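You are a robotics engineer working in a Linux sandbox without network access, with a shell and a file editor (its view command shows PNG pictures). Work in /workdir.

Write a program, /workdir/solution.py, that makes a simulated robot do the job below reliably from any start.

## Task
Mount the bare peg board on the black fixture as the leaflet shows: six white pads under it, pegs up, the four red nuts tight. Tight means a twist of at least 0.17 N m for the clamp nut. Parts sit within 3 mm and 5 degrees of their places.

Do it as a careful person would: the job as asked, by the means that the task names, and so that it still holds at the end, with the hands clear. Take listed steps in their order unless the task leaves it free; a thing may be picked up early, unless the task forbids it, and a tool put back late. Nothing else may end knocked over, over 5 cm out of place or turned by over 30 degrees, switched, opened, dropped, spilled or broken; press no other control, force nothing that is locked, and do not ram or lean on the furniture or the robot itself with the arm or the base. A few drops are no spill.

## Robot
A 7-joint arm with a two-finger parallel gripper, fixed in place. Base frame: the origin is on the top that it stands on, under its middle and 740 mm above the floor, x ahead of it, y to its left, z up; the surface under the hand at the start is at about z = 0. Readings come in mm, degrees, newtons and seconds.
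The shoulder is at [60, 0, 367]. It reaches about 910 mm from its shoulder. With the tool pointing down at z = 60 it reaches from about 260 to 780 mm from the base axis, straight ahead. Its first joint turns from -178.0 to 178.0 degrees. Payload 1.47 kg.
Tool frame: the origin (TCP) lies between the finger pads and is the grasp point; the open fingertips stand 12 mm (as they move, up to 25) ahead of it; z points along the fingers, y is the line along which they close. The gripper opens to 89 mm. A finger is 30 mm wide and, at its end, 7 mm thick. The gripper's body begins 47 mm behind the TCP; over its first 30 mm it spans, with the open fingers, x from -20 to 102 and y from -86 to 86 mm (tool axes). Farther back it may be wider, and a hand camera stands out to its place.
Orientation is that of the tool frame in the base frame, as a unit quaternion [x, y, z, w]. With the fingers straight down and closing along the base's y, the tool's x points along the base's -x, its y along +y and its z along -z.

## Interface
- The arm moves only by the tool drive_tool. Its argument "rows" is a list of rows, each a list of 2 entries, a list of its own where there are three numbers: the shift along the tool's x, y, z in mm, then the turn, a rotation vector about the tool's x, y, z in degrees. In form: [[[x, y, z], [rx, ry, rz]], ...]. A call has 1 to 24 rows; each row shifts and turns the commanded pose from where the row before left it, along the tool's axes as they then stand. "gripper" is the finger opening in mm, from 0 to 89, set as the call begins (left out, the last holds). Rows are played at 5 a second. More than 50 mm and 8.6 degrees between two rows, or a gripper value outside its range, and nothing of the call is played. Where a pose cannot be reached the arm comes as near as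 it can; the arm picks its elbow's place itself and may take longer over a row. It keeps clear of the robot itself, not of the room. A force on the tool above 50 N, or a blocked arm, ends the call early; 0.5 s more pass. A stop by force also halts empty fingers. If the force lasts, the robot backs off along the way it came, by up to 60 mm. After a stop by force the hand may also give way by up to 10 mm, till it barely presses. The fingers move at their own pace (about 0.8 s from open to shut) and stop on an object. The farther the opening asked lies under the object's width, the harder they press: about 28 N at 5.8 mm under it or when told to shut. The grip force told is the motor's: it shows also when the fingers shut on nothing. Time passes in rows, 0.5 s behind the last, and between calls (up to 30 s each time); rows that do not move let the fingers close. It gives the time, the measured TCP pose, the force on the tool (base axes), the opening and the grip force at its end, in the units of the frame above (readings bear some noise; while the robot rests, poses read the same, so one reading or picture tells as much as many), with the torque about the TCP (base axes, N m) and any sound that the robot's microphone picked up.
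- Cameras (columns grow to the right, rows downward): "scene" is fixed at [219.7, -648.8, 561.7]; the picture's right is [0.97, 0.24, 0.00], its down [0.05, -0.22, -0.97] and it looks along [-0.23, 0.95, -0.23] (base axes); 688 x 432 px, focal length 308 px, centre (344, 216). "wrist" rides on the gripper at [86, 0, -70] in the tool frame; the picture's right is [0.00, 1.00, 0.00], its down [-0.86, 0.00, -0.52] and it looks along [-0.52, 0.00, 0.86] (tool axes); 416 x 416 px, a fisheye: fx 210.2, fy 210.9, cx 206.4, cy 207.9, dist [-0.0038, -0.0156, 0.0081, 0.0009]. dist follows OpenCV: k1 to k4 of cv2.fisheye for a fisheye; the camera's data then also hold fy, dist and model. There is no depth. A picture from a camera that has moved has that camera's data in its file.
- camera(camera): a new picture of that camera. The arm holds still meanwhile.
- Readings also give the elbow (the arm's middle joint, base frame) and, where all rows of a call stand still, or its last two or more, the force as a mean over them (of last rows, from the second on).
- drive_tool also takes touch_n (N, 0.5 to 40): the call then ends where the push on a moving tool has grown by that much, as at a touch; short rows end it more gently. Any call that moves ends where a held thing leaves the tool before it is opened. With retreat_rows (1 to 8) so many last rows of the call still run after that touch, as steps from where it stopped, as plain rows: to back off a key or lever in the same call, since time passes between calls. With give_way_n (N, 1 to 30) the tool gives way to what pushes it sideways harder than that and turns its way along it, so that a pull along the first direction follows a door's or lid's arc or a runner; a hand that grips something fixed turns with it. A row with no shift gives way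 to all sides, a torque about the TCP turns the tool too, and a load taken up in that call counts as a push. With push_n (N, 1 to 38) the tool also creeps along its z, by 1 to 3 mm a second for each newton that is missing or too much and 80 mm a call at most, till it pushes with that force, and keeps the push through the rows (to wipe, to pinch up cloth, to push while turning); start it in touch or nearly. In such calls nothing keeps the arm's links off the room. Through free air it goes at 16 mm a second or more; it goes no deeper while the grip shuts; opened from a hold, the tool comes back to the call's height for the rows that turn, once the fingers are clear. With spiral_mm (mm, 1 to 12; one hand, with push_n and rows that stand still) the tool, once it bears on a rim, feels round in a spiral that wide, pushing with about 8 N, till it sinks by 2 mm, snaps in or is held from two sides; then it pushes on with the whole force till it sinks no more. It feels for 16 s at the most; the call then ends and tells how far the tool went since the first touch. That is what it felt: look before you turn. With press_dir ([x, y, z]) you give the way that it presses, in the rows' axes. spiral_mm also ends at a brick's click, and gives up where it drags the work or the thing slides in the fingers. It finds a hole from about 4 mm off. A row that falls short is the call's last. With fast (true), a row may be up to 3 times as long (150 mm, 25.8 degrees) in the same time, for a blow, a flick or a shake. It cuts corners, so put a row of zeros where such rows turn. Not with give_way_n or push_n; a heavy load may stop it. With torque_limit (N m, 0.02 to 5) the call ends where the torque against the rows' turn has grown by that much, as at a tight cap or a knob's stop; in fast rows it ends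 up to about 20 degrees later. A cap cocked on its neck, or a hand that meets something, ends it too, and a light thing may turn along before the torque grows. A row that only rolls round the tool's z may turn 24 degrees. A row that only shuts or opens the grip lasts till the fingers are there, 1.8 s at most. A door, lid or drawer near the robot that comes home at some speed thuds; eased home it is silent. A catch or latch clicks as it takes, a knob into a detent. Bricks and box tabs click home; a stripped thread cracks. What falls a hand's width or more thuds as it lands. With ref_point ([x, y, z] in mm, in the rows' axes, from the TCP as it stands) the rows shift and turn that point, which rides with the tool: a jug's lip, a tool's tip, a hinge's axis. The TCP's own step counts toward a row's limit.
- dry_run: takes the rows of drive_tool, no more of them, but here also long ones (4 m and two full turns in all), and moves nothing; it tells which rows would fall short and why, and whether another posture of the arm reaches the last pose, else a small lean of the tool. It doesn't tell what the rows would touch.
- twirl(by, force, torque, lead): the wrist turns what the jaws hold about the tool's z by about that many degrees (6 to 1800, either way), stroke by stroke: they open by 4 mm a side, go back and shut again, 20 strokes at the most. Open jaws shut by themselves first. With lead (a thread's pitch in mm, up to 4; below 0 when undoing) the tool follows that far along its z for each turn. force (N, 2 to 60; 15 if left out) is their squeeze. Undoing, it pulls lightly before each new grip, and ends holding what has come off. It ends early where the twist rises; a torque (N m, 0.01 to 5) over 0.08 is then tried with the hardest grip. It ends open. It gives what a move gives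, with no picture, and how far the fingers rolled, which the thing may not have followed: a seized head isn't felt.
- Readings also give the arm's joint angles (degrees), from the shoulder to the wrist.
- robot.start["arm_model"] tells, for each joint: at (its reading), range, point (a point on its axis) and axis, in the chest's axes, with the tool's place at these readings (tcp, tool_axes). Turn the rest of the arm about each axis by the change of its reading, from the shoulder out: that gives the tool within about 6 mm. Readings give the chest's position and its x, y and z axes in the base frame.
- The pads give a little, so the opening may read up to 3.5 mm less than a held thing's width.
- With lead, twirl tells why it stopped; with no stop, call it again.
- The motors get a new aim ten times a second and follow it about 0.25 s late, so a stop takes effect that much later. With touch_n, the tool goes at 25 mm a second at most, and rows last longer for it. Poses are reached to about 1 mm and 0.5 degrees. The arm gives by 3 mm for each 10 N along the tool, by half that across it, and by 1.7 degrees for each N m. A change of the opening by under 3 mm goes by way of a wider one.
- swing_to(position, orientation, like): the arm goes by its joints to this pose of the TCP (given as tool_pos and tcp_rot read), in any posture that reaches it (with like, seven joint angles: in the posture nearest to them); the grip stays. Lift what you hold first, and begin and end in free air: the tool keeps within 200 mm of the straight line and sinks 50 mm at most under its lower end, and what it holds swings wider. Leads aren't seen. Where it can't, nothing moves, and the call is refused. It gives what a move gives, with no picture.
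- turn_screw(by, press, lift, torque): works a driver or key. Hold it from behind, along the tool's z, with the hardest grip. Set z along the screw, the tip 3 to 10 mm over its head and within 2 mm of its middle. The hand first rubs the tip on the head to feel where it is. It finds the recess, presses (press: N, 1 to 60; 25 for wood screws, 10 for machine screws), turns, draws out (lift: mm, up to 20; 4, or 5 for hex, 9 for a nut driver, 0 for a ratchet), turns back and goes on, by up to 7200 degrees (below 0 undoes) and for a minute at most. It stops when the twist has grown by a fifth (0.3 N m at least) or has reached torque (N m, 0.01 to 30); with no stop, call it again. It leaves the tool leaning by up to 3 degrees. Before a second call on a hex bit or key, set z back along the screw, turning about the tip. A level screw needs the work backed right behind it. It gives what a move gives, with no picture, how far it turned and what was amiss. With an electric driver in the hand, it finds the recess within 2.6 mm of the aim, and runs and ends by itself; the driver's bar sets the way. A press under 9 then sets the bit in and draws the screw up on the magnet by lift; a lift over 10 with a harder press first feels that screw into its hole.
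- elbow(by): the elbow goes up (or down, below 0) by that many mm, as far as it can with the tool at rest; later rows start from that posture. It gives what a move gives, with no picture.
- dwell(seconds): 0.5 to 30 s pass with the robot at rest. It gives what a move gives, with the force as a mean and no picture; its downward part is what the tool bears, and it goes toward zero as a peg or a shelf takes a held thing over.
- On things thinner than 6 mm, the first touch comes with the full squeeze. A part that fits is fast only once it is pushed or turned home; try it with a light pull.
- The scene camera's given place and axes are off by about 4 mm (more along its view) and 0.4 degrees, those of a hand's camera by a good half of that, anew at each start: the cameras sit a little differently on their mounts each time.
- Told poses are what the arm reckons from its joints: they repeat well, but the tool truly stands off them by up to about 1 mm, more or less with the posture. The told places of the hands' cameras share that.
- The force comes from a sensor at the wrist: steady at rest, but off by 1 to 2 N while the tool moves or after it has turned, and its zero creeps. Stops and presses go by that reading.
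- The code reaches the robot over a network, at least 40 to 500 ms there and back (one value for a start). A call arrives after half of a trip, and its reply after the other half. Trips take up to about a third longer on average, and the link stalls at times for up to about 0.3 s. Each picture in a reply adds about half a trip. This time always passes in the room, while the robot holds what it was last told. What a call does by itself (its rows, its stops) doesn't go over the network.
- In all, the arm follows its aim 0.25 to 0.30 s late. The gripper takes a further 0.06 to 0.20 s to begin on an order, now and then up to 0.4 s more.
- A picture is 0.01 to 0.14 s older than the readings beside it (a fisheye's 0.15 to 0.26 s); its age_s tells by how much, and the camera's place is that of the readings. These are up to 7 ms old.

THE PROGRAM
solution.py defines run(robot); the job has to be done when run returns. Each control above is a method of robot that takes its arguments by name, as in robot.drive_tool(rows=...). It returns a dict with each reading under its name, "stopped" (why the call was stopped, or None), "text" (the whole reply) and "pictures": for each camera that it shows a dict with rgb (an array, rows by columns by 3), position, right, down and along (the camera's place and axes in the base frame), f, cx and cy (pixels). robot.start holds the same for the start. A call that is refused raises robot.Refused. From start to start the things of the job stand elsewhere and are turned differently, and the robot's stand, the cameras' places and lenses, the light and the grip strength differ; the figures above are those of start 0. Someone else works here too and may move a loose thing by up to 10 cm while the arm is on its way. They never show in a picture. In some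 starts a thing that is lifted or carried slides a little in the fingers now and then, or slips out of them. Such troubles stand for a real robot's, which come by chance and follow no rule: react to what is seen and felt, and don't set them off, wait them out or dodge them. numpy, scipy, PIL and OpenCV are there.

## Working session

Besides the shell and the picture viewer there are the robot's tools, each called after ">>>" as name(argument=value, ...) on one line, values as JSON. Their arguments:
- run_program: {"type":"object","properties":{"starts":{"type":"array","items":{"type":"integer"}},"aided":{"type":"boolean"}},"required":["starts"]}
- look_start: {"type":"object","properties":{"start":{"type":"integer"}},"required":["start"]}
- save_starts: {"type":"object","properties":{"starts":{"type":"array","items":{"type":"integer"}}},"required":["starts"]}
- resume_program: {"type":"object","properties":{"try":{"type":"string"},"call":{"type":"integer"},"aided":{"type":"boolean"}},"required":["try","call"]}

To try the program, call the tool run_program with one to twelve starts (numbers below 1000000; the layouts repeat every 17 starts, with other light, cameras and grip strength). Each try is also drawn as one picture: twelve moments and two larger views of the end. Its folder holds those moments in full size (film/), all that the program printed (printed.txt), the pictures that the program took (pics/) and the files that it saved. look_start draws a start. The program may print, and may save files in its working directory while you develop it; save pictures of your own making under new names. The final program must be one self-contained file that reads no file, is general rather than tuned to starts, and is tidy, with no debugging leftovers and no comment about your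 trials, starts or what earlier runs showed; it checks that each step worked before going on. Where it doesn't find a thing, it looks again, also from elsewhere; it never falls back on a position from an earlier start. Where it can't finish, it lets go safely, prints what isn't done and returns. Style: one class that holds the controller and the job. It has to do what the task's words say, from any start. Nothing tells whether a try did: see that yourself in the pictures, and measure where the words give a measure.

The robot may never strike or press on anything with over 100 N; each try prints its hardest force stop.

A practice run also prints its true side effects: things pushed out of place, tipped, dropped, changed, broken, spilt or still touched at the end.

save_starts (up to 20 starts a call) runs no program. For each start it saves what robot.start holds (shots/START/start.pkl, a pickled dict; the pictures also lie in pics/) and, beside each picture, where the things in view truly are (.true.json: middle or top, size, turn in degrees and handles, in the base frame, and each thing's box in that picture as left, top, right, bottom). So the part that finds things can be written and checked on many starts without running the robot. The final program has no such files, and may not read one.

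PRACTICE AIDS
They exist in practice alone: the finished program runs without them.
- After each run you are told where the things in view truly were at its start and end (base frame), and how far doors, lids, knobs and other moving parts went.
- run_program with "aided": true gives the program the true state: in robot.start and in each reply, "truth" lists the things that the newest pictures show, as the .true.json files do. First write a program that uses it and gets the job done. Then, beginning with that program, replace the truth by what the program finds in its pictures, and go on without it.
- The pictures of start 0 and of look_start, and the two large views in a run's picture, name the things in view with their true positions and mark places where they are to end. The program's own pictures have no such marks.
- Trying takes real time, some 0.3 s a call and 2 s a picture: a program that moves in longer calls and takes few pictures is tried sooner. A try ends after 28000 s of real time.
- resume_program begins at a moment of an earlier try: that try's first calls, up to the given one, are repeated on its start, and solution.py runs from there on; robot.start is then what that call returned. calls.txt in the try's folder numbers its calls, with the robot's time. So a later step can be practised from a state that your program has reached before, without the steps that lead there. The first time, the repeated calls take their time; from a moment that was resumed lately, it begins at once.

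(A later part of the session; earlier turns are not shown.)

```bash
cd /workdir; sed -n 1,420p dev/prog.py
```

```text
"""Mount the peg board on its fixture: two middle pads, four corner pads, the board, four tight nuts.

Lengths are in mm and angles in degrees. A stance is (x, y, z, heading, lean, roll) of the TCP: the heading
is the side on which the hand camera stands, and a positive lean points the fingers toward that side.
"""
from contextlib import suppress
from itertools import product
from types import SimpleNamespace as Record

import cv2
import numpy as np
from scipy.ndimage import gaussian_filter1d
from scipy.optimize import least_squares, minimize
from scipy.spatial.transform import Rotation

# The kit. Heights are above the table, places are in the plate's frame.
PLATE, BLOCK, BOARD = (236, 176, 12), (118, 88, 45), (223, 167)
PINS, PIN_TOP = [(28, 0), (-28, 0)], 23.3
STUDS, STUD_TOP = [(84, 56), (-84, -56), (-84, 56), (84, -56)], 38.7
THREAD_PITCH, NUT_TORQUE = 1.0, 0.25
FACE_ON_BLOCK, FACE_SEATED, BOARD_GRIP = 47.5, 26.0, 38.0

# The small parts: their sizes, how they are gripped, and how they go on to their posts.
PAD = Record(name="pad", radius=18, height=14, bulk=(16.6, 12), hole=15.2, grip=31.0, square=31.5, tip_height=2.0,
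             seat=PLATE[2], slack=6, twist=0, headings=np.arange(30, 390, 60))
NUT = Record(name="nut", radius=12.5, height=16, bulk=(12.3, 16), hole=16.7, grip=23.4, square=26.5, tip_height=5.5,
             seat=32.5, slack=3.5, twist=40, headings=np.arange(0, 360, 10))

# The robot.
SHOULDER = np.array([60.0, 0.0, 367.0])
CAMERA = np.array([86.0, 0.0, -70.0])
SIGHT = np.array([-0.174, 0.0, 0.985])
WIDE, HIGH = 89, 345
LEANS = np.arange(-40, 53)
STILL = [[0, 0, 0], [0, 0, 0]]
UP = np.array([0.0, 0.0, 1.0])

# The chart of unknown obstacles: its cell size, its half width and the heights of its layers.
CELL, EXTENT, LAYERS = 4, 640, np.arange(26, 300, 17)


def wrap(angle, period=360):
    return (angle + period / 2) % period - period / 2


def length(vectors):
    return np.linalg.norm(vectors, axis=-1)


def unit(vectors):
    return vectors / (length(vectors)[..., None] + 1e-9)


def near(first, second):
    """Whether two sightings are of the same part."""
    return length(first[:2] - second[:2]) < 20


def turn(vector):
    return cv2.Rodrigues(np.radians(np.array(vector, float)))[0]


def spin(angle):
    return turn(UP * angle)


def circle(count):
    angles = (np.arange(count) + 0.5) * 2 * np.pi / count
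    return np.stack([np.cos(angles), np.sin(angles), 0 * angles], -1)


def grid(centre, axes, half, step):
    """Points on a rectangle spanned by the first two axes."""
    x, y = np.meshgrid(*[np.arange(-h, h + step / 2, step) for h in half])
    return centre + x[..., None] * axes[:, 0] + y[..., None] * axes[:, 1]


def outline(size, step, gap):
    """Points along a rectangle's sides, with their outward normals."""
    points, normals = [], []
    for side in range(4):
        out, along, _ = spin(90 * side).T
        half = size[1 - side % 2] / 2 - gap
        points += [out * size[side % 2] / 2 + along * s for s in np.arange(-half, half + 1, step)]
        normals += [out] * (len(points) - len(normals))
    return np.array(points), np.array(normals)


def axes_of(stance):
    return Rotation.from_euler("ZYX", stance[..., 3:] * [1, -1, 1], degrees=True).as_matrix() * [1, -1, -1]


def stance_of(position, axes):
    return np.r_[position, Rotation.from_matrix(axes * [1, -1, -1]).as_euler("ZYX", degrees=True) * [1, -1, 1]]


def azimuth(point):
    return np.degrees(np.arctan2(point[..., 1] - SHOULDER[1], point[..., 0] - SHOULDER[0]))


def shifted(stance, shift):
    return stance + np.concatenate([shift, np.zeros_like(shift)], -1)


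def backed(stance, distance):
    return shifted(stance, -distance * axes_of(stance)[..., 2])


def between(start, goal, pace):
    """Stances from start to goal that keep the wrist from winding round."""
    first, last = (np.r_[s[:3], wrap(s[3] - azimuth(s)), s[4:]] for s in (start, goal))
    count = max(1, int(np.ceil(length(last[:3] - first[:3]) / pace)))
    while True:
        stances = np.linspace(first, last, count + 1)
        stances[:, 3] += azimuth(stances)
        if length(wrap(np.diff(stances[:, 3:], axis=0))).max() < 7:
            return stances[1:]
        count += 1


def strain(stances):
    """How far the last joint is turned at each stance, counted heavier near its stop; infinite out of reach."""
    axes = axes_of(stances)
    pointing = axes[..., 2]
    flange = stances[..., :3] - 247 * pointing - SHOULDER
    offset = radial = unit(flange * [1, 1, 0])
    for _ in range(3):
        wrist = flange - 76 * offset
        span = length(wrist)
        at_wrist = np.arccos(np.clip((span ** 2 + 351 ** 2 - 298 ** 2) / (2 * 351 * span), -1, 1))
        slope = (np.arcsin(wrist[..., 2] / span) - at_wrist - np.radians(12.75))[..., None]
        forearm = np.cos(slope) * unit(wrist * [1, 1, 0]) + np.sin(slope) * UP
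        offset = unit(forearm - pointing * np.sum(forearm * pointing, -1, keepdims=True))
        offset = offset * np.sign(np.sum(offset * radial, -1, keepdims=True))
    roll = np.degrees(np.arccos(np.clip(np.sum(offset * axes[..., 0], -1), -1, 1)))
    return np.where((span > 155) & (span < 638) & (roll < 170), roll + 20 * np.maximum(roll - 158, 0), np.inf)


def righting(axis):
    """The lean that brings a held part's axis (in the tool frame) nearest to upright, and the tilt that is left."""
    rise = axis[..., :1] * np.sin(np.radians(LEANS)) - axis[..., 2:] * np.cos(np.radians(LEANS))
    return LEANS[rise.argmax(-1)], np.degrees(np.arccos(np.clip(rise.max(-1), -1, 1)))


def fingertip(width):
    """How far the fingertips stand ahead of the TCP at this opening."""
    return np.interp(width, [0, 15, 31, 40, 50, 60, 70, 89], [24.2, 25.2, 24.7, 24.1, 22.7, 21.1, 18.6, 12])


def hand_balls(width):
    """Balls (x, y, z, radius) in the tool frame that cover the hand, with a small margin."""
    tip, half = fingertip(width), width / 2
    side = [(x, half + y, tip - z, 2.5) for x, y, z in product(range(-14, 15, 7), (1, 6), (1, 10, 20))]
    side += [(x, half + 8, tip - 32, 10) for x in (-7, 7)]
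    side += [(0, half + 16, tip - 45, 16), (0, half + 28, -58, 17), (0, 50, -80, 17), (0, 24, -69, 25),
             (0, 18, -105, 40), (0, 10, -140, 42)]
    middle = [(0, 0, -69, 25), (0, 0, -180, 48), (0, 0, -220, 48), (0, 0, -270, 58), (-38, 0, -107, 29),
              (88, 0, -76, 26), (60, 0, -105, 14)]
    return np.vstack([side, np.array(side) * [1, -1, 1, 1], middle])


def solid(centre, yaw, size, bottom, top, corner=0):
    """An upright prism over a rectangle with rounded corners."""
    return Record(centre=np.array(centre[:2], float), axes=spin(yaw)[:2, :2], corner=corner,
                  half=np.array(size[:2]) / 2 - corner, bottom=bottom, top=top)


def post(centre, radius, bottom, top):
    return solid(centre, 0, (2 * radius, 2 * radius), bottom, top, radius)


def distance(points, solids):
    """Distance from each point to the nearest solid, negative inside."""
    nearest = np.full(points.shape[:-1], np.inf)
    for body in solids:
        over = np.abs((points[..., :2] - body.centre) @ body.axes) - body.half
        side = length(np.maximum(over, 0)) + np.minimum(over.max(-1), 0) - body.corner
        rise = np.maximum(points[..., 2] - body.top, body.bottom - points[..., 2])
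        gap = np.hypot(np.maximum(side, 0), np.maximum(rise, 0)) + np.minimum(np.maximum(side, rise), 0)
        nearest = np.minimum(nearest, gap)
    return nearest


def in_sight(eye, points, solids, margin):
    """Whether the lines from the points to the eye pass the solids."""
    steps = np.minimum(np.geomspace(3, 300, 18), length(eye - points)[..., None])
    rays = points[..., None, :] + steps[..., None] * unit(eye - points)[..., None, :]
    return distance(rays, solids).min(-1) > margin


def project(view, points):
    picture, local = view.picture, (points - view.eye) @ view.axes
    radius = length(local[..., :2]) + 1e-9
    angle = np.arctan2(radius, local[..., 2])
    if picture.get("model") == "fisheye":
        angle = np.minimum(angle, 1.5)
        scale = angle * np.polyval([*picture["dist"][::-1], 1], angle ** 2) / radius
    else:
        scale = np.tan(np.minimum(angle, 1.5)) / radius
    focal = [picture["f"], picture.get("fy", picture["f"])]
    return local[..., :2] * scale[..., None] * focal + [picture["cx"], picture["cy"]]


def sample(image, pixels, mode=cv2.INTER_LINEAR):
    shape = pixels.shape[:-1]
    table = pixels.astype(np.float32).reshape(shape[0] if len(shape) > 1 else 1, -1, 2)
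    return cv2.remap(np.asarray(image, np.float32), table, None, mode).reshape(shape + image.shape[2:])


def ring_mean(image, inner, outer, step):
    """Mean of an image over a ring (or a disc) round each of its points."""
    reach = step * (outer // step + 1)
    radius = length(grid(0, np.eye(3), (reach, reach), step))
    kernel = np.clip((outer - radius) / step + 0.5, 0, 1)
    if inner:
        kernel *= np.clip((radius - inner) / step + 0.5, 0, 1)
    return cv2.filter2D(image, -1, np.float32(kernel / kernel.sum()), borderType=cv2.BORDER_CONSTANT)


def peak(image):
    return np.unravel_index(image.argmax(), image.shape)


def dark_rectangles(view, size, centre, half, step):
    """Evenly dark tops of this size with brighter surroundings, as (score, centre, yaw), best first."""
    def box_mean(image, box, shift=(0, 0)):
        kernel = tuple(int(side / step) | 1 for side in box)
        weight = cv2.blur(valid, kernel)
        mean = np.where(weight > 0.4, cv2.blur(image * valid, kernel) / np.maximum(weight, 0.4), np.nan)
        return np.roll(mean, [-round(s / step) for s in shift], (1, 0))

    long, short, top = size
    found = []
    for yaw in range(0, 180, 5):
        points = grid(np.r_[centre[:2], top], spin(yaw), (half, half), step)
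        pixels = project(view, points)
        light, valid = np.log(sample(view.grey, pixels) + 8), sample(view.valid, pixels)
        inside, squares = (box_mean(light ** power, (long - 16, short - 16)) for power in (1, 2))
        sides = [box_mean(light, (20, short), (sign * (long / 2 + 22), 0)) for sign in (-1, 1)]
        sides += [box_mean(light, (long, 20), (0, sign * (short / 2 + 22))) for sign in (-1, 1)]
        contrast = np.nan_to_num(np.array(sides) - inside, nan=0.3)
        spread = np.sqrt(np.maximum(squares - inside ** 2, 0))
        score = np.nan_to_num((contrast.min(0) + contrast.mean(0)) / 2 - 1.5 * spread, nan=-9)
        for _ in range(4):
            best = peak(score)
            found.append((score[best], points[best], yaw))
            score[length(points - points[best]) < short] = -9
    distinct = []
    for entry in sorted(found, key=lambda entry: -entry[0]):
        if all(length(entry[1] - other[1]) > short for other in distinct):
            distinct.append(entry)
    return distinct[:4]


def dark_edges(view, points, normals, reach):
    """Where a dark thing ends near these points of its outline: pixels, directions, and which are sound."""
    pixels = project(view, points)
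    along = unit(project(view, points + np.cross(UP, normals)) - pixels)
    across = along[:, ::-1] * [1, -1]
    across *= np.sign(np.sum((project(view, points + normals) - pixels) * across, 1, keepdims=True))
    steps = np.arange(-reach, reach + 0.1, 0.25)
    strips = (pixels[:, None, None] + steps[:, None, None] * across[:, None, None]
              + np.arange(-2, 3)[:, None] * along[:, None, None])
    profile = sample(view.grey, strips, cv2.INTER_CUBIC).mean(2)
    valid = sample(view.valid, strips).min(2) > 0.9
    slope = 4 * gaussian_filter1d(profile, 2.5, axis=1, order=1)
    strength = valid * slope / (np.maximum(profile, 0) + 10)
    row, last = np.arange(len(points)), len(steps) - 1
    at = np.clip(strength.argmax(1), 1, last - 1)
    for _ in range(8):
        at = np.clip(at - 1 + np.argmax([slope[row, at + k] for k in (-1, 0, 1)], 0), 1, last - 1)
    before, top, after = (slope[row, at + k] for k in (-1, 0, 1))
    offset = steps[at] + 0.25 * np.clip((before - after) / np.minimum(2 * (before - 2 * top + after), -1e-6), -1, 1)
    sound = (strength[row, at] > 0.08) & (at > 1) & (at < last - 1)
    sound &= valid[row, np.minimum(at + 6, last)] & valid[row, np.maximum(at - 6, 0)]
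    return pixels + offset[:, None] * across, across, sound


def dark_hole(view, centre, axes, reach):
    """The middle of a part's bore near centre, in the plane of the first two axes, and its contrast."""
    points = grid(centre, axes, (reach + 8, reach + 8), 0.25)
    red = sample(view.rgb[..., 0], project(view, points))
    rim = ring_mean(red, 4.8, 7, 0.25)
    contrast = np.where(length(points - centre) > reach, -1, (rim - ring_mean(red, 0, 2.8, 0.25)) / (rim + 5))
    return points[peak(contrast)], contrast.max()


def hexagon(view, centre):
    """The direction in which a pad's flats face, and how clearly it shows."""
    normals = circle(360)
    step = max(1.0, 0.8 * length(view.eye - centre) / view.picture["f"])
    points = (centre + normals[:, None, None] * (PAD.grip / 2 + np.array([-step, step]))[:, None, None]
              + np.cross(UP, normals)[:, None, None] * np.linspace(-7, 7, 9)[:, None])
    pixels = project(view, points)
    light, pale = (-np.diff(sample(image, pixels).mean(2))[:, 0] for image in (np.log(view.grey + 8), view.pale))
    sixfold = np.mean((np.abs(light) + 3 * pale) * (normals[:, 0] + 1j * normals[:, 1]) ** 6)
    return np.degrees(np.angle(sixfold)) / 6, abs(sixfold)


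def shows_boss(view, centre):
    """Whether a pad shows the shaded wall of its boss round its bore, as it does with the right side up."""
    toward = circle(36)[circle(36) @ unit((view.eye - centre) * [1, 1, 0]) > 0.5]
    points = centre + toward[:, None] * np.arange(5.5, 14, 0.5)[:, None]
    light = np.log(sample(view.grey, project(view, points), cv2.INTER_CUBIC) + 8).mean(0)
    return ((light[:-8] + light[8:]) / 2 - light[4:-4]).max() > 0.025


def colour_of(view, kind):
    """The pixels that have the colour of this kind of part."""
    if kind is NUT:
        return view.red > 0.45
    lit = (view.grey > 0.4 * view.level) & (cv2.dilate(view.grey, np.ones((15, 15))) > 0.66 * view.level)
    return lit & (view.pale > 0.055) & (view.pale < 0.19) & (np.abs(view.red + 0.03) < 0.08)


def blobs(view, mask, points, radius):
    """Those of the points (a grid of 2 mm) at which the mask shows a lone blob of this size, best first."""
    cover = sample(mask, project(view, points))
    around = ring_mean(cover, radius + 14, radius + 20, 2)
    score = ring_mean(cover, 0, radius + 5, 2) - 0.5 * around
    tops = (score >= cv2.dilate(score, np.ones((11, 11)))) & (score > 0.25)
    tops &= (ring_mean(cover, 0, radius, 2) > 0.45) & (around < 0.3)
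    return points[tops][np.argsort(-score[tops])]


def silhouette(view, middle, axis, bulk):
    """The outline of a cylinder in a view, in eighths of a pixel."""
    across = unit(np.cross(axis, view.eye - middle))
    ring = circle(16)[:, :2] @ [across, np.cross(axis, across)] * bulk[0]
    ends = np.vstack([ring + axis * bulk[1] / 2, ring - axis * bulk[1] / 2])
    return cv2.convexHull(np.int32(8 * project(view, middle + ends)))


def fit_cylinder(views, votes, guess, bulk):
    """The middle and axis of the cylinder whose outlines gather the most votes, and how well it stands out."""
    def pose(state):
        return guess + state[:3], turn([*(6 * state[3:]), 0])[:, 2]

    def masks(state, growth=0):
        size = np.add(bulk, (growth, 2 * growth))
        outlines = [silhouette(view, *pose(state), size) - 8 * corner for view, corner in zip(views, corners)]
        return np.array([cv2.fillConvexPoly(np.zeros((110, 110), np.float32), line, 1, shift=3) for line in outlines])

    corners = [np.int32(project(view, guess)) - 55 for view in views]
    patches = np.array([cv2.getRectSubPix(vote, (110, 110), (corner + 54.5).tolist())
                        for vote, corner in zip(votes, corners)])
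    starts = [np.r_[0, 0, 0, tilt * direction[:2]] for tilt, count in ((7, 3), (15, 5)) for direction in circle(count)]
    best = min((minimize(lambda state: -np.vdot(masks(state), patches), start, method="Nelder-Mead", options=dict(
        initial_simplex=start + 5 * np.vstack([np.zeros(5), np.eye(5)]), xatol=0.2, fatol=1, maxfev=300))
        for start in starts), key=lambda fit: fit.fun).x
    inside, halo = masks(best), masks(best, 12) - masks(best, 4)
    return *pose(best), np.vdot(inside, patches) / (inside.sum() + 1) - 3.5 * halo[patches > 0].sum() / (halo.sum() + 1)


def board_marks():
    """Points of the clear board that catch the light: the rims of its holes, its pegs and its edge."""
    holes = grid(0, np.eye(3), (84, 56), 28).reshape(-1, 1, 3)
    octagon = np.array([spin(angle) @ [10, y, 0] for angle in range(0, 360, 45) for y in (-2.6, 0, 2.6)])
    pegs = grid(2.5 * UP, np.eye(3), (98, 70), 28).reshape(-1, 1, 3)
    edge = outline(np.array(BOARD) - 2, 2, 6)[0] - UP
    return np.vstack([(holes + octagon).reshape(-1, 3), (pegs + circle(4)).reshape(-1, 3), edge])


MARKS = board_marks()


def match_board(view, centre, axes, reach):
    """Slide the board's pattern over one plane: (score, centre, axes) of the best place."""
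    pattern = np.zeros((121, 161), np.float32)
    np.add.at(pattern, tuple(np.round(MARKS[:, 1::-1] / 1.5 + [60, 80]).astype(int).T), 1 / len(MARKS))
    points = grid(centre, axes, (120 + reach, 90 + reach), 1.5)
    glints = sample(view.glints, project(view, points))
    score = cv2.matchTemplate(glints, cv2.GaussianBlur(pattern, (0, 0), 0.8), cv2.TM_CCORR)
    row, column = peak(score)
    return score.max(), points[row + 60, column + 80], axes


def fit_board(view, centre, axes):
    """Refine the board's pose in all six ways."""
    def pose(change):
        change = change * [1, 1, 2, 1, 1, 0.6]
        return centre + change[:3], turn(change[3:]) @ axes

    def cost(change):
        middle, frame = pose(change)
        return -sample(glints, project(view, MARKS @ frame.T + middle), cv2.INTER_CUBIC).mean()

    best = np.zeros(6)
    for blur in (2.0, 0.7):
        glints = cv2.GaussianBlur(view.glints, (0, 0), blur)
        simplex = best + blur * np.vstack([np.zeros(6), np.eye(6)])
        best = minimize(cost, best, method="Nelder-Mead",
                        options=dict(initial_simplex=simplex, xatol=0.03, fatol=1e-4, maxfev=600)).x
    middle, frame = pose(best)
    return Record(centre=middle, axes=frame, score=-cost(best))


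def yaw_of(axes):
    return np.degrees(np.arctan2(axes[1, 0], axes[0, 0]))


class PegBoardJob:
    """The arm's controller, what it knows of the table, and the steps of the leaflet."""

    def __init__(self, robot):
        self.robot = robot
        self.held = self.astray = None
        self.mount, self.knocks = np.zeros(6), 0
        self.tint = self.plate = self.board = self.block = None
        self.cells = self.walls = self.clutter = self.unseen = None
        self.views, self.loose, self.traces, self.misses, self.decoys, self.inverted = [], [], [], [], [], []
        self.pads, self.nuts = [], []
        self.read(robot.start)

    def run(self):
        steps = {"finding the kit": self.survey, "the six pads": self.mount_pads, "the board": self.mount_board,
                 "the four nuts": self.mount_nuts, "the last check": self.check_result}
        try:
            for name, step in list(steps.items()):
                step()
```

```bash
cd /workdir; sed -n 420,860p dev/prog.py
```

```text
                step()
                del steps[name]
            print("The board is mounted and its four nuts are tight.")
        except (RuntimeError, self.robot.Refused) as trouble:
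            print(f"Not done: {', '.join(steps)} ({trouble}).")
        self.leave()

    # Moving

    def read(self, reply):
        """Take over a reply's readings and return why the call was stopped."""
        self.reply, self.width = reply, reply["width"]
        self.position = np.array(reply["tool_pos"], float)
        self.axes = Rotation.from_quat(reply["tcp_rot"]).as_matrix()
        self.stance = self.command = stance_of(self.position, self.axes)
        if self.held and ("held thing left" in (reply["stopped"] or "") or self.width < self.held.grip - 5):
            self.held, self.astray = None, Record(point=self.position, axis=UP)
        if "passed its limit" in (reply["stopped"] or ""):
            self.knocks += 1
            if self.knocks == 2:
                raise RuntimeError("the hand keeps meeting something unseen")
        return reply["stopped"]

    def rows(self, stances):
        rows, position, axes = [], self.command[:3], axes_of(self.command)
        for stance in stances:
            ahead = axes_of(stance)
            rows.append([((stance[:3] - position) @ axes).tolist(),
                         Rotation.from_matrix(axes.T @ ahead).as_rotvec(degrees=True).tolist()])
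            position, axes = stance[:3], ahead
        return rows

    def follow(self, corners, pace, **options):
        """Drive through the corners at pace mm a row, pausing at each; tell whether the arm arrived.

        Each call lands a little off at random, so the commanded stance is tracked apart from the readings.
        """
        stances = []
        for start, goal in zip([self.command, *corners], corners):
            if np.abs(goal - start).max() > 0.01:
                stances += [*between(start, goal, pace), goal]
        for first in range(0, len(stances), 24):
            part = stances[first:first + 24]
            stopped = self.read(self.robot.drive_tool(rows=self.rows(part), **options))
            miss = wrap(self.stance - part[-1])
            if stopped or length(miss[:3]) > 6 or length(miss[3:]) > 2:
                return False
            self.command = part[-1] + 0.3 * miss
        return True

    def hold(self, count, **options):
        """Play rows that stand still."""
        command = self.command
        if not self.read(self.robot.drive_tool(rows=[STILL] * count, **options)):
            self.command = command

    def settle(self):
        """Make the present pose the commanded one."""
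        self.read(self.robot.swing_to(position=self.reply["tool_pos"], orientation=self.reply["tcp_rot"],
                                      like=self.reply["joint angles"]))

    def go_to_height(self, height, pace, **options):
        return self.follow([np.r_[self.command[:2], height, self.command[3:]]], pace, **options)

    def grip(self, width):
        self.hold(5, gripper=width)

    def release(self, width):
        """Open the fingers and draw them back."""
        self.held = None
        self.grip(width)
        self.follow([backed(self.command, 35)], 12)

    def rehearse(self, stances):
        """Whether the arm, in its present posture, can go through these stances."""
        picks = np.linspace(len(stances) - 1, 0, min(24, len(stances))).astype(int)[::-1]
        return "would fall short" not in self.robot.dry_run(rows=self.rows(stances[picks]))

    def routes(self, goal, width):
        """Clear ways to a goal, lowest first: back out, cross (directly or over the plate), go in."""
        for height in (55, 70, 85, 100, 125, 160, 200, 260, HIGH):
            out, over = (backed(s, max(0, height - s[2]) / -axes_of(s)[2, 2]) for s in (self.command, goal))
            hub = np.r_[self.plate.centre[:2], height, azimuth(self.plate.centre), 0, 0]
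            for corners in ([out, over], [out, hub, over]):
                crossing = np.vstack([between(a, b, 10) for a, b in zip(corners, corners[1:])])
                stances = np.vstack([crossing, between(over, goal, 10)])
                gaps = self.clearance(stances, width)
                least = min(5, gaps[-1] - 0.5) if over[2] == goal[2] else 5
                if gaps[:len(crossing)].min() > least and gaps.min() > -0.5 and np.isfinite(strain(stances[3:])).all():
                    yield corners + [goal], np.vstack([between(self.command, out, 30), stances])

    def travel(self, goal, width=None, onward=None):
        """Go to a stance from which the arm can also reach onward; tell whether it arrived."""
        wound = max(abs(self.reply["joint angles"][k]) for k in (2, 4)) > 60
        if wound and self.held is None and length(goal[:3] - self.position) > 150:
            self.unwind()
        for _, (corners, stances) in zip(range(3), self.routes(goal, width or self.width)):
            if self.rehearse(stances if onward is None else np.vstack([stances, onward])):
                options = {} if self.held else dict(gripper=width or self.width)
                return self.follow(corners, 28 if self.held else 42, **options)
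        return False

    def swing_over(self, point):
        """Rise above everything, then bring the camera over a point with the arm in its plain posture."""
        self.go_to_height(HIGH, 42)
        heading = azimuth(point)
        axes = axes_of(np.array([0, 0, 0, heading, 10, 0]))
        position = np.r_[point[:2] - (axes @ CAMERA)[:2], HIGH]
        try:
            return not self.read(self.robot.swing_to(
                position=position.tolist(), orientation=Rotation.from_matrix(axes).as_quat().tolist(),
                like=[float(heading), 0, 0, 125, 0, 55, 0]))
        except self.robot.Refused:
            return False

    def unwind(self):
        """Bring a wound-up arm back to its plain posture."""
        hub = np.r_[self.plate.centre[:2], 200, azimuth(self.plate.centre), 0, 0]
        for corners, _ in self.routes(hub, self.width):
            self.follow(corners, 42)
            self.swing_over(self.plate.centre)
            break

    def leave(self):
        """Put down whatever is held and take the hand out of the way."""
        if self.held and self.held.kind:
            with suppress(RuntimeError):
                self.set_aside()
        if self.held:
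            self.go_to_height(fingertip(self.width), 2, touch_n=3)
            self.release(self.width + 6)
        if self.plate and self.clutter is not None and self.position[2] < 150:
            self.travel(np.r_[self.plate.centre[:2], 200, azimuth(self.plate.centre), 0, 0], WIDE)

    # What stands where

    def at(self, place, height):
        """A place of the plate in the base frame."""
        return np.r_[(self.plate.centre + spin(self.plate.yaw) @ [*place, 0])[:2], height]

    def decks(self):
        """The plate, the block and the board."""
        solids = [solid(self.plate.centre, self.plate.yaw, PLATE, 0, PLATE[2])] + ([self.block] if self.block else [])
        if self.board and not (self.held and self.held.kind is None):
            sag = 4.5 + np.abs(self.board.axes[2, :2]) @ BOARD / 2
            face = self.board.centre[2]
            solids.append(solid(self.board.centre, yaw_of(self.board.axes), BOARD, face - sag, face + sag - 2))
        return solids

    def ground(self, points):
        """Where things would come to lie at these points."""
        level = points * [1, 1, 0]
        tops = [body.top * (distance(level + (body.top - 1) * UP, [body]) < 0) for body in self.decks()]
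        return level + np.max(tops, 0)[..., None] * UP

    def fittings(self):
        """The robot's foot and the kit, without the loose parts."""
        solids = [solid((0, 45), 0, (274, 350), 58, 100), post(SHOULDER, 66, 0, 420), post((-103, 175), 45, 0, 900)]
        solids += [post(self.at(place, 0), 3, 0, PIN_TOP if place in PINS else STUD_TOP) for place in PINS + STUDS]
        solids += [post(self.at(place, 0), PAD.radius, 0, PLATE[2] + PAD.height) for place in self.pads]
        solids += [post(self.at(place, 0), NUT.radius, 0, FACE_SEATED + NUT.height) for place in self.nuts]
        return solids + self.decks()

    def solids(self, without=None):
        return self.fittings() + [part.body for part in self.loose if part is not without]

    def cell(self, points):
        """Column and row of points in the chart."""
        return np.round((points[..., :2] - self.cells[0, 0, :2]) / CELL).astype(np.int32)

    def charted(self, layer, points):
        column, row = np.moveaxis(np.clip(self.cell(points), 0, len(self.cells) - 1), -1, 0)
        return layer[..., row, column]

    def shadows(self, eye, solids):
        """The cells of the table that solids hide from an eye."""
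        mask, ring = np.zeros(self.cells.shape[:2], np.uint8), circle(12)[:, :2]
        for body in solids:
            rim = body.centre + (np.sign(ring) * body.half + ring * (body.corner + 6 + eye[2] / 60)) @ body.axes.T
            heights = np.minimum([body.bottom, body.top], 0.9 * eye[2])
            cast = np.vstack([eye[:2] + (rim - eye[:2]) * eye[2] / (eye[2] - z) for z in heights])
            cv2.fillConvexPoly(mask, cv2.convexHull(self.cell(cast)), 1)
        return mask > 0

    def chart(self):
        """Chart as clutter all that is neither bare table nor a known thing.

        Small clutter counts as low. Wide clutter may be a leaning card or a wall, so it counts as rising
        steeply away from the plate, and views that later show the table beneath it do not clear it.
        """
        bare, other, hidden = np.zeros((3, *self.cells.shape[:2]), bool)
        solids = self.fittings() + self.traces
        for view in self.views:
            shadow = self.shadows(view.eye, solids)
            bare |= view.bare
            other |= view.seen & ~shadow
            hidden |= shadow & view.seen
        regions = cv2.connectedComponents(cv2.morphologyEx(np.uint8(bare | hidden & ~other), cv2.MORPH_CLOSE,
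                                                           np.ones((3, 3))))[1]
        blocked = np.uint8((regions == 0) | (regions != self.charted(regions, self.plate.centre)))
        if self.walls is None:
            wide = cv2.morphologyEx(blocked, cv2.MORPH_OPEN, cv2.getStructuringElement(cv2.MORPH_ELLIPSE, (19, 19)))
            outward = unit(self.cells - self.plate.centre * [1, 1, 0])
            depth = sum(8.0 * self.charted(wide, self.cells - back * outward) for back in range(4, 140, 8))
            self.walls = wide * (10 + 2 * depth)
        height = np.maximum(self.walls, blocked)
        self.clutter = CELL * (np.array([cv2.distanceTransform(np.uint8(height <= floor), cv2.DIST_L2, 5)
                                         for floor in np.r_[0, LAYERS[:-1]]]) - 0.5)

    def clearance(self, stances, width, without=None, load=True):
        """The least gap between the hand, with its load, and everything else at each stance."""
        balls = np.vstack([hand_balls(width)] + ([self.held.balls] if self.held and load else []))
        points = stances[:, None, :3] + balls[:, :3] @ axes_of(stances).transpose(0, 2, 1)
        heights = points[..., 2]
        clutter = np.hypot(np.maximum(self.charted(self.clutter, points), 0),
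                           np.maximum(heights - LAYERS[:, None, None], 0)).min(0)
        table = np.where(balls[:, 3] > 9, heights, np.inf)
        return (np.min([distance(points, self.solids(without)), clutter, table], 0) - balls[:, 3]).min(1)

    # Seeing

    def view_from(self, picture):
        """A picture with its camera's pose and a mask of the pixels that the hand does not cover."""
        rgb = picture["rgb"].astype(np.float32)
        view = Record(picture=picture, reply=self.reply, rgb=rgb, grey=rgb.mean(2), valid=np.zeros_like(rgb[..., 0]))
        view.valid[2:-2, 2:-2] = 1
        on_hand = picture.get("model") == "fisheye"
        if on_hand:
            row, column = np.indices(view.grey.shape)
            side = np.abs(column - picture["cx"])
            fingers = (row > 225) & (side > 0.92 * self.width - 14 - 0.12 * np.maximum(row - 240, 0))
            view.valid *= (np.hypot(side, row - picture["cy"]) < 222) & (row < 325) & ~fingers
        self.aim(view, self.mount * on_hand)
        return view

    @staticmethod
    def aim(view, mount):
        """Set a view's pose from the told one and a correction of the camera's mount."""
        axes = np.column_stack([view.picture[name] for name in ("right", "down", "along")])
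        view.eye, view.axes = view.picture["position"] + axes @ mount[:3], axes @ turn(mount[3:])

    def snap(self, camera="wrist"):
        self.hold(1)
        view = self.view_from(self.robot.camera(camera=camera)["pictures"][camera])
        if self.tint is not None:
            self.develop(view)
        return view

    def develop(self, view):
        """Add colour measures that are taken against the table, so that neither light nor shadow counts."""
        def detail(image, size, scale):
            base = (cv2.medianBlur(np.uint8(np.clip(image * scale + 60, 0, 255)), size) - 59.5) / scale
            return image - base, base

        smooth = cv2.GaussianBlur(view.rgb, (0, 0), 0.7) + 4
        red, green, blue = np.moveaxis(np.log(smooth), -1, 0)
        view.pale, view.red = blue - (red + green) / 2, red - green
        if self.tint is None:
            points, normals = outline(PLATE, 4, 0)
            around = np.vstack([points + normals * gap for gap in (25, 45, 65)]) @ spin(self.plate.yaw).T
            pixels = project(view, around + self.plate.centre * [1, 1, 0])
            self.tint = [np.median(sample(image, pixels)[sample(view.valid, pixels) > 0.9])
                         for image in (view.pale, view.red)]
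        view.pale, view.red = view.pale - self.tint[0], view.red - self.tint[1]
        view.table = (np.abs(view.pale + 0.025) < 0.075) & (np.abs(view.red - 0.02) < 0.08) & (view.valid > 0)
        view.level = np.median(view.grey[view.table] if view.table.sum() > 2000 else view.grey)
        bluish = detail((smooth[..., 2] - np.exp(self.tint[0]) * smooth[..., :2].mean(2)) / view.level, 17, 600)[0]
        bright, ground = detail((smooth.mean(2) - 4) / view.level, 11, 120)
        view.glints = np.float32(view.valid * (np.clip(bluish / 0.035, -1, 1)
                                               + np.clip(bright / 0.06, -1, 1) * (ground < 0.65)))

    def spot(self, view, kind):
        """The parts of one kind that lie flat on the table and show clearly in a view."""
        half, radius = min(400, 1.7 * view.eye[2]), kind.grip / 2 - 1.5
        points = grid(np.r_[view.eye[:2], kind.height / 2], np.eye(3), (half, half), 2)
        fittings, parts = self.fittings(), []
        for middle in blobs(view, colour_of(view, kind) * view.valid, points, radius):
            centre, contrast = dark_hole(view, np.r_[middle[:2], kind.hole], np.eye(3), 9)
            foot, span = centre * [1, 1, 0], length(view.eye - centre)
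            if span > 430 or contrast < 0.25 or length(foot[:2] - middle[:2]) > 8.5 or distance(foot, fittings) < 9:
                continue
            whole = sample(view.valid, project(view, centre + circle(12) * 9)).min() > 0.9
            if not whole or not in_sight(view.eye, centre, fittings, 2) or any(near(foot, p.foot) for p in parts):
                continue
            ring = middle + circle(36) * (radius + 17)
            pixels = project(view, ring)
            shown = (sample(view.valid, pixels) > 0.9) & in_sight(view.eye, ring * [1, 1, 0], fittings, 0)
            alone = sample(view.table, pixels)[shown].sum() / max(shown.sum(), 10)
            axis, yaw, clarity = -UP if any(near(foot, point) for point in self.inverted) else UP, 0, 1
            close = span < 190 and length((view.eye - centre)[:2]) > 35
            if kind is PAD and alone:
                axis = -UP if close and not shows_boss(view, centre) else UP
                face = centre - 3.2 * UP * (axis is UP)
                yaw, clarity = hexagon(view, face)
                white = np.percentile(sample(view.grey, project(view, face + circle(24) * 11)), 25)
                clarity *= white > 0.72 * np.median(sample(view.grey, pixels)[shown])
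            if alone > 0.93 and clarity > 0.0125 or alone > 0.6 and clarity > 0.022 and contrast > 0.42:
                parts.append(Record(kind=kind, foot=foot, middle=foot + UP * kind.height / 2, axis=axis, yaw=yaw,
                                    range=span, close=close, view=view, body=post(foot, kind.radius, 0, kind.height)))
        return parts

    def note(self, view):
        """Enter what a view shows of the bare table and of the loose parts."""
        pixels = project(view, self.cells)
        slant = length(self.cells[..., :2] - view.eye[:2]) / view.eye[2]
        wall = (slant > 0.8) * sample((view.pale > 0.025) & (view.grey < view.level), pixels)
        table = sample(view.table, pixels) - wall
        view.seen = (slant < (1.6 if view.eye[2] > HIGH else 0.9)) & (sample(view.valid, pixels) > 0.9)
        view.bare = view.seen & (cv2.morphologyEx(table, cv2.MORPH_OPEN, np.ones((3, 3))) > 0.5)
        self.views.append(view)
        if self.block is None:
            return
        close = cv2.erode(np.uint8(view.seen), np.ones((11, 11))) & (length(self.cells - view.eye) < 300)
        self.unseen &= (close == 0) | self.shadows(view.eye, [self.block])
        for part in self.spot(view, PAD) + self.spot(view, NUT):
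            if all(part.range < max(190, old.range) for old in self.loose if near(old.foot, part.foot)):
                self.enter(part)
        for part in self.loose:
            if part.view is not view and sample(view.table, project(view, part.middle + circle(8) * 7)).mean() > 0.8:
                if length(view.eye - part.middle) < 300 and in_sight(view.eye, part.middle, self.fittings(), 2):
                    self.forget(part.foot)
                    self.doubt(part.foot)

    def enter(self, part):
        self.forget(part.foot)
        self.loose.append(part)
        self.traces.append(part.body)

    def forget(self, point):
        self.loose = [part for part in self.loose if not near(part.foot, point)]

    def doubt(self, point):
        """A part has gone astray near this point, so the table round it counts as not yet searched."""
        self.unseen |= length(self.cells - point * [1, 1, 0]) < 130

    def look(self):
        view = self.snap()
        self.note(view)
        self.chart()
        return view

    def stand_before(self, point, ranges, twist=None):
        """Bring the camera to where it sees a point well, with the hand turned near twist; tell if it got there."""
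        twist = wrap(self.stance[3] - azimuth(self.stance)) / 2 if twist is None else twist
        options = np.array(list(product(ranges, range(-150, 151, 30), (10, 25, 40, -5, -20))), float)
        stances = np.zeros((len(options), 6))
        stances[:, 3], stances[:, 4] = azimuth(point) + options[:, 1], options[:, 2]
        axes = axes_of(stances)
        eyes = point - options[:, :1] * (axes @ SIGHT)
        stances[:, :3] = eyes - axes @ CAMERA
        cost = np.abs(options - [ranges[0], twist, 10]) @ [0.5, 0.3, 1.5] + strain(stances) / 100
        cost[(self.clearance(stances, WIDE) < 10) | ~in_sight(eyes, point + 20 * UP, self.fittings(), 0)] = np.inf
        return any(self.travel(stances[k], WIDE) for k in np.argsort(cost)[:4] if np.isfinite(cost[k]))

    def fit_plate(self, views, reaches, free_mount):
        """Fit the plate's outline, and with it the camera's mount if free; None if the edges disagree."""
        def edge(state):
            frame = spin(state[8])
            return points @ frame.T + [state[6], state[7], state[9]], normals @ frame.T

        def errors(state):
            outer, gaps = edge(state)[0], []
            for view, (pixels, across, sound) in zip(views, found):
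                self.aim(view, state[:6])
                gaps.append((np.sum((project(view, outer) - pixels) * across, 1) + state[10])[sound])
            return np.concatenate(gaps + [0.7 * (state - prior) / spread])

        points, normals = outline(PLATE, 6, 12)
        state = np.r_[self.mount, self.plate.centre[:2], self.plate.yaw, PLATE[2], 0]
        prior = np.r_[self.mount * (not free_mount), state[6:]]
        spread = np.r_[np.repeat([8, 1.5], 3) if free_mount else [1e-3] * 6, 1e3, 1e3, 1e3, 1, 0.5]
        for reach in reaches:
            found = []
            for view in views:
                self.aim(view, state[:6])
                outer, outward = edge(state)
                pixels, across, sound = dark_edges(view, outer, outward, reach)
                found.append((pixels, across, sound & (np.sum((view.eye - outer) * outward, 1) < 0)))
            state = least_squares(errors, state, loss="soft_l1", f_scale=reach / 16, x_scale=np.minimum(spread, 1)).x
        gaps = errors(state)[:-len(state)]
        if len(gaps) < 40 * len(views) or np.median(np.abs(gaps)) > 0.6:
            return None
        return Record(centre=np.r_[state[6:8], PLATE[2]], yaw=state[8], mount=state[:6])

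    # Finding the kit

    def survey(self):
        """Find the plate, calibrate the camera on it, and find the board and the parts that show so far."""
        high = [self.find_plate()]
        self.cells = grid(self.plate.centre * [1, 1, 0], np.eye(3), (EXTENT, EXTENT), CELL)
        self.unseen = length(self.cells - self.plate.centre) < 420
        self.develop(high[0])
        self.chart()
        for twist in (120, -120):
            stance = np.array([0, 0, HIGH, azimuth(self.plate.centre) + twist, 10, 0])
            stance[:2] = (self.plate.centre - axes_of(stance) @ CAMERA)[:2]
            if self.travel(stance, WIDE):
                high.append(self.snap())
        self.calibrate(high)
        self.review(high)
        close = []
        for twist, place, span in ((-120, (40, -50), 225), (-60, (-70, 30), 185), (0, (70, 30), 200),
                                   (0, (-50, -55), 175), (60, (70, -50), 185), (120, (-60, 0), 225)):
            if self.stand_before(self.at(place, 0), (span, span + 35), twist):
                close.append(self.snap())
        if len(close) < 4:
            raise RuntimeError("too few views of the fixture")
        self.calibrate(close)
        self.review(high + close)
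        self.find_board(high)
        self.review(high + close)

    def find_plate(self):
        """Find the plate, look at it from above and return that view."""
        views = [self.view_from(picture) for picture in self.robot.start["pictures"].values()]
        for heading in (0, 60, -60, 120, -120, None):
            found = [entry for view in views for entry in dark_rectangles(view, PLATE, (250, 0), 750, 6)]
            for score, centre, _ in sorted(found, key=lambda entry: -entry[0])[:2]:
                if score > 0.45 and self.swing_over(centre):
                    self.grip(WIDE)
                    above = self.snap()
                    _, centre, yaw = dark_rectangles(above, PLATE, centre, 260, 4)[0]
                    self.plate = Record(centre=centre, yaw=yaw)
                    self.plate = self.fit_plate([above], (10, 4), False)
                    if self.plate:
                        return above
            if heading is not None and self.swing_over(SHOULDER + spin(heading) @ [400, 0, 0]):
                views = [self.snap("scene"), self.snap()]
        raise RuntimeError("the fixture is not to be seen")

    def calibrate(self, views):
        """Settle the plate's place and the camera's mount together."""
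        plate = self.fit_plate(views, (14, 8, 4, 4), True)
        if plate is None:
            raise RuntimeError("the views of the fixture disagree")
        self.plate, self.mount = plate, plate.mount

    def review(self, views):
        """Read these views anew with what is known now."""
        self.views, self.walls = [], None
        for view in views:
```

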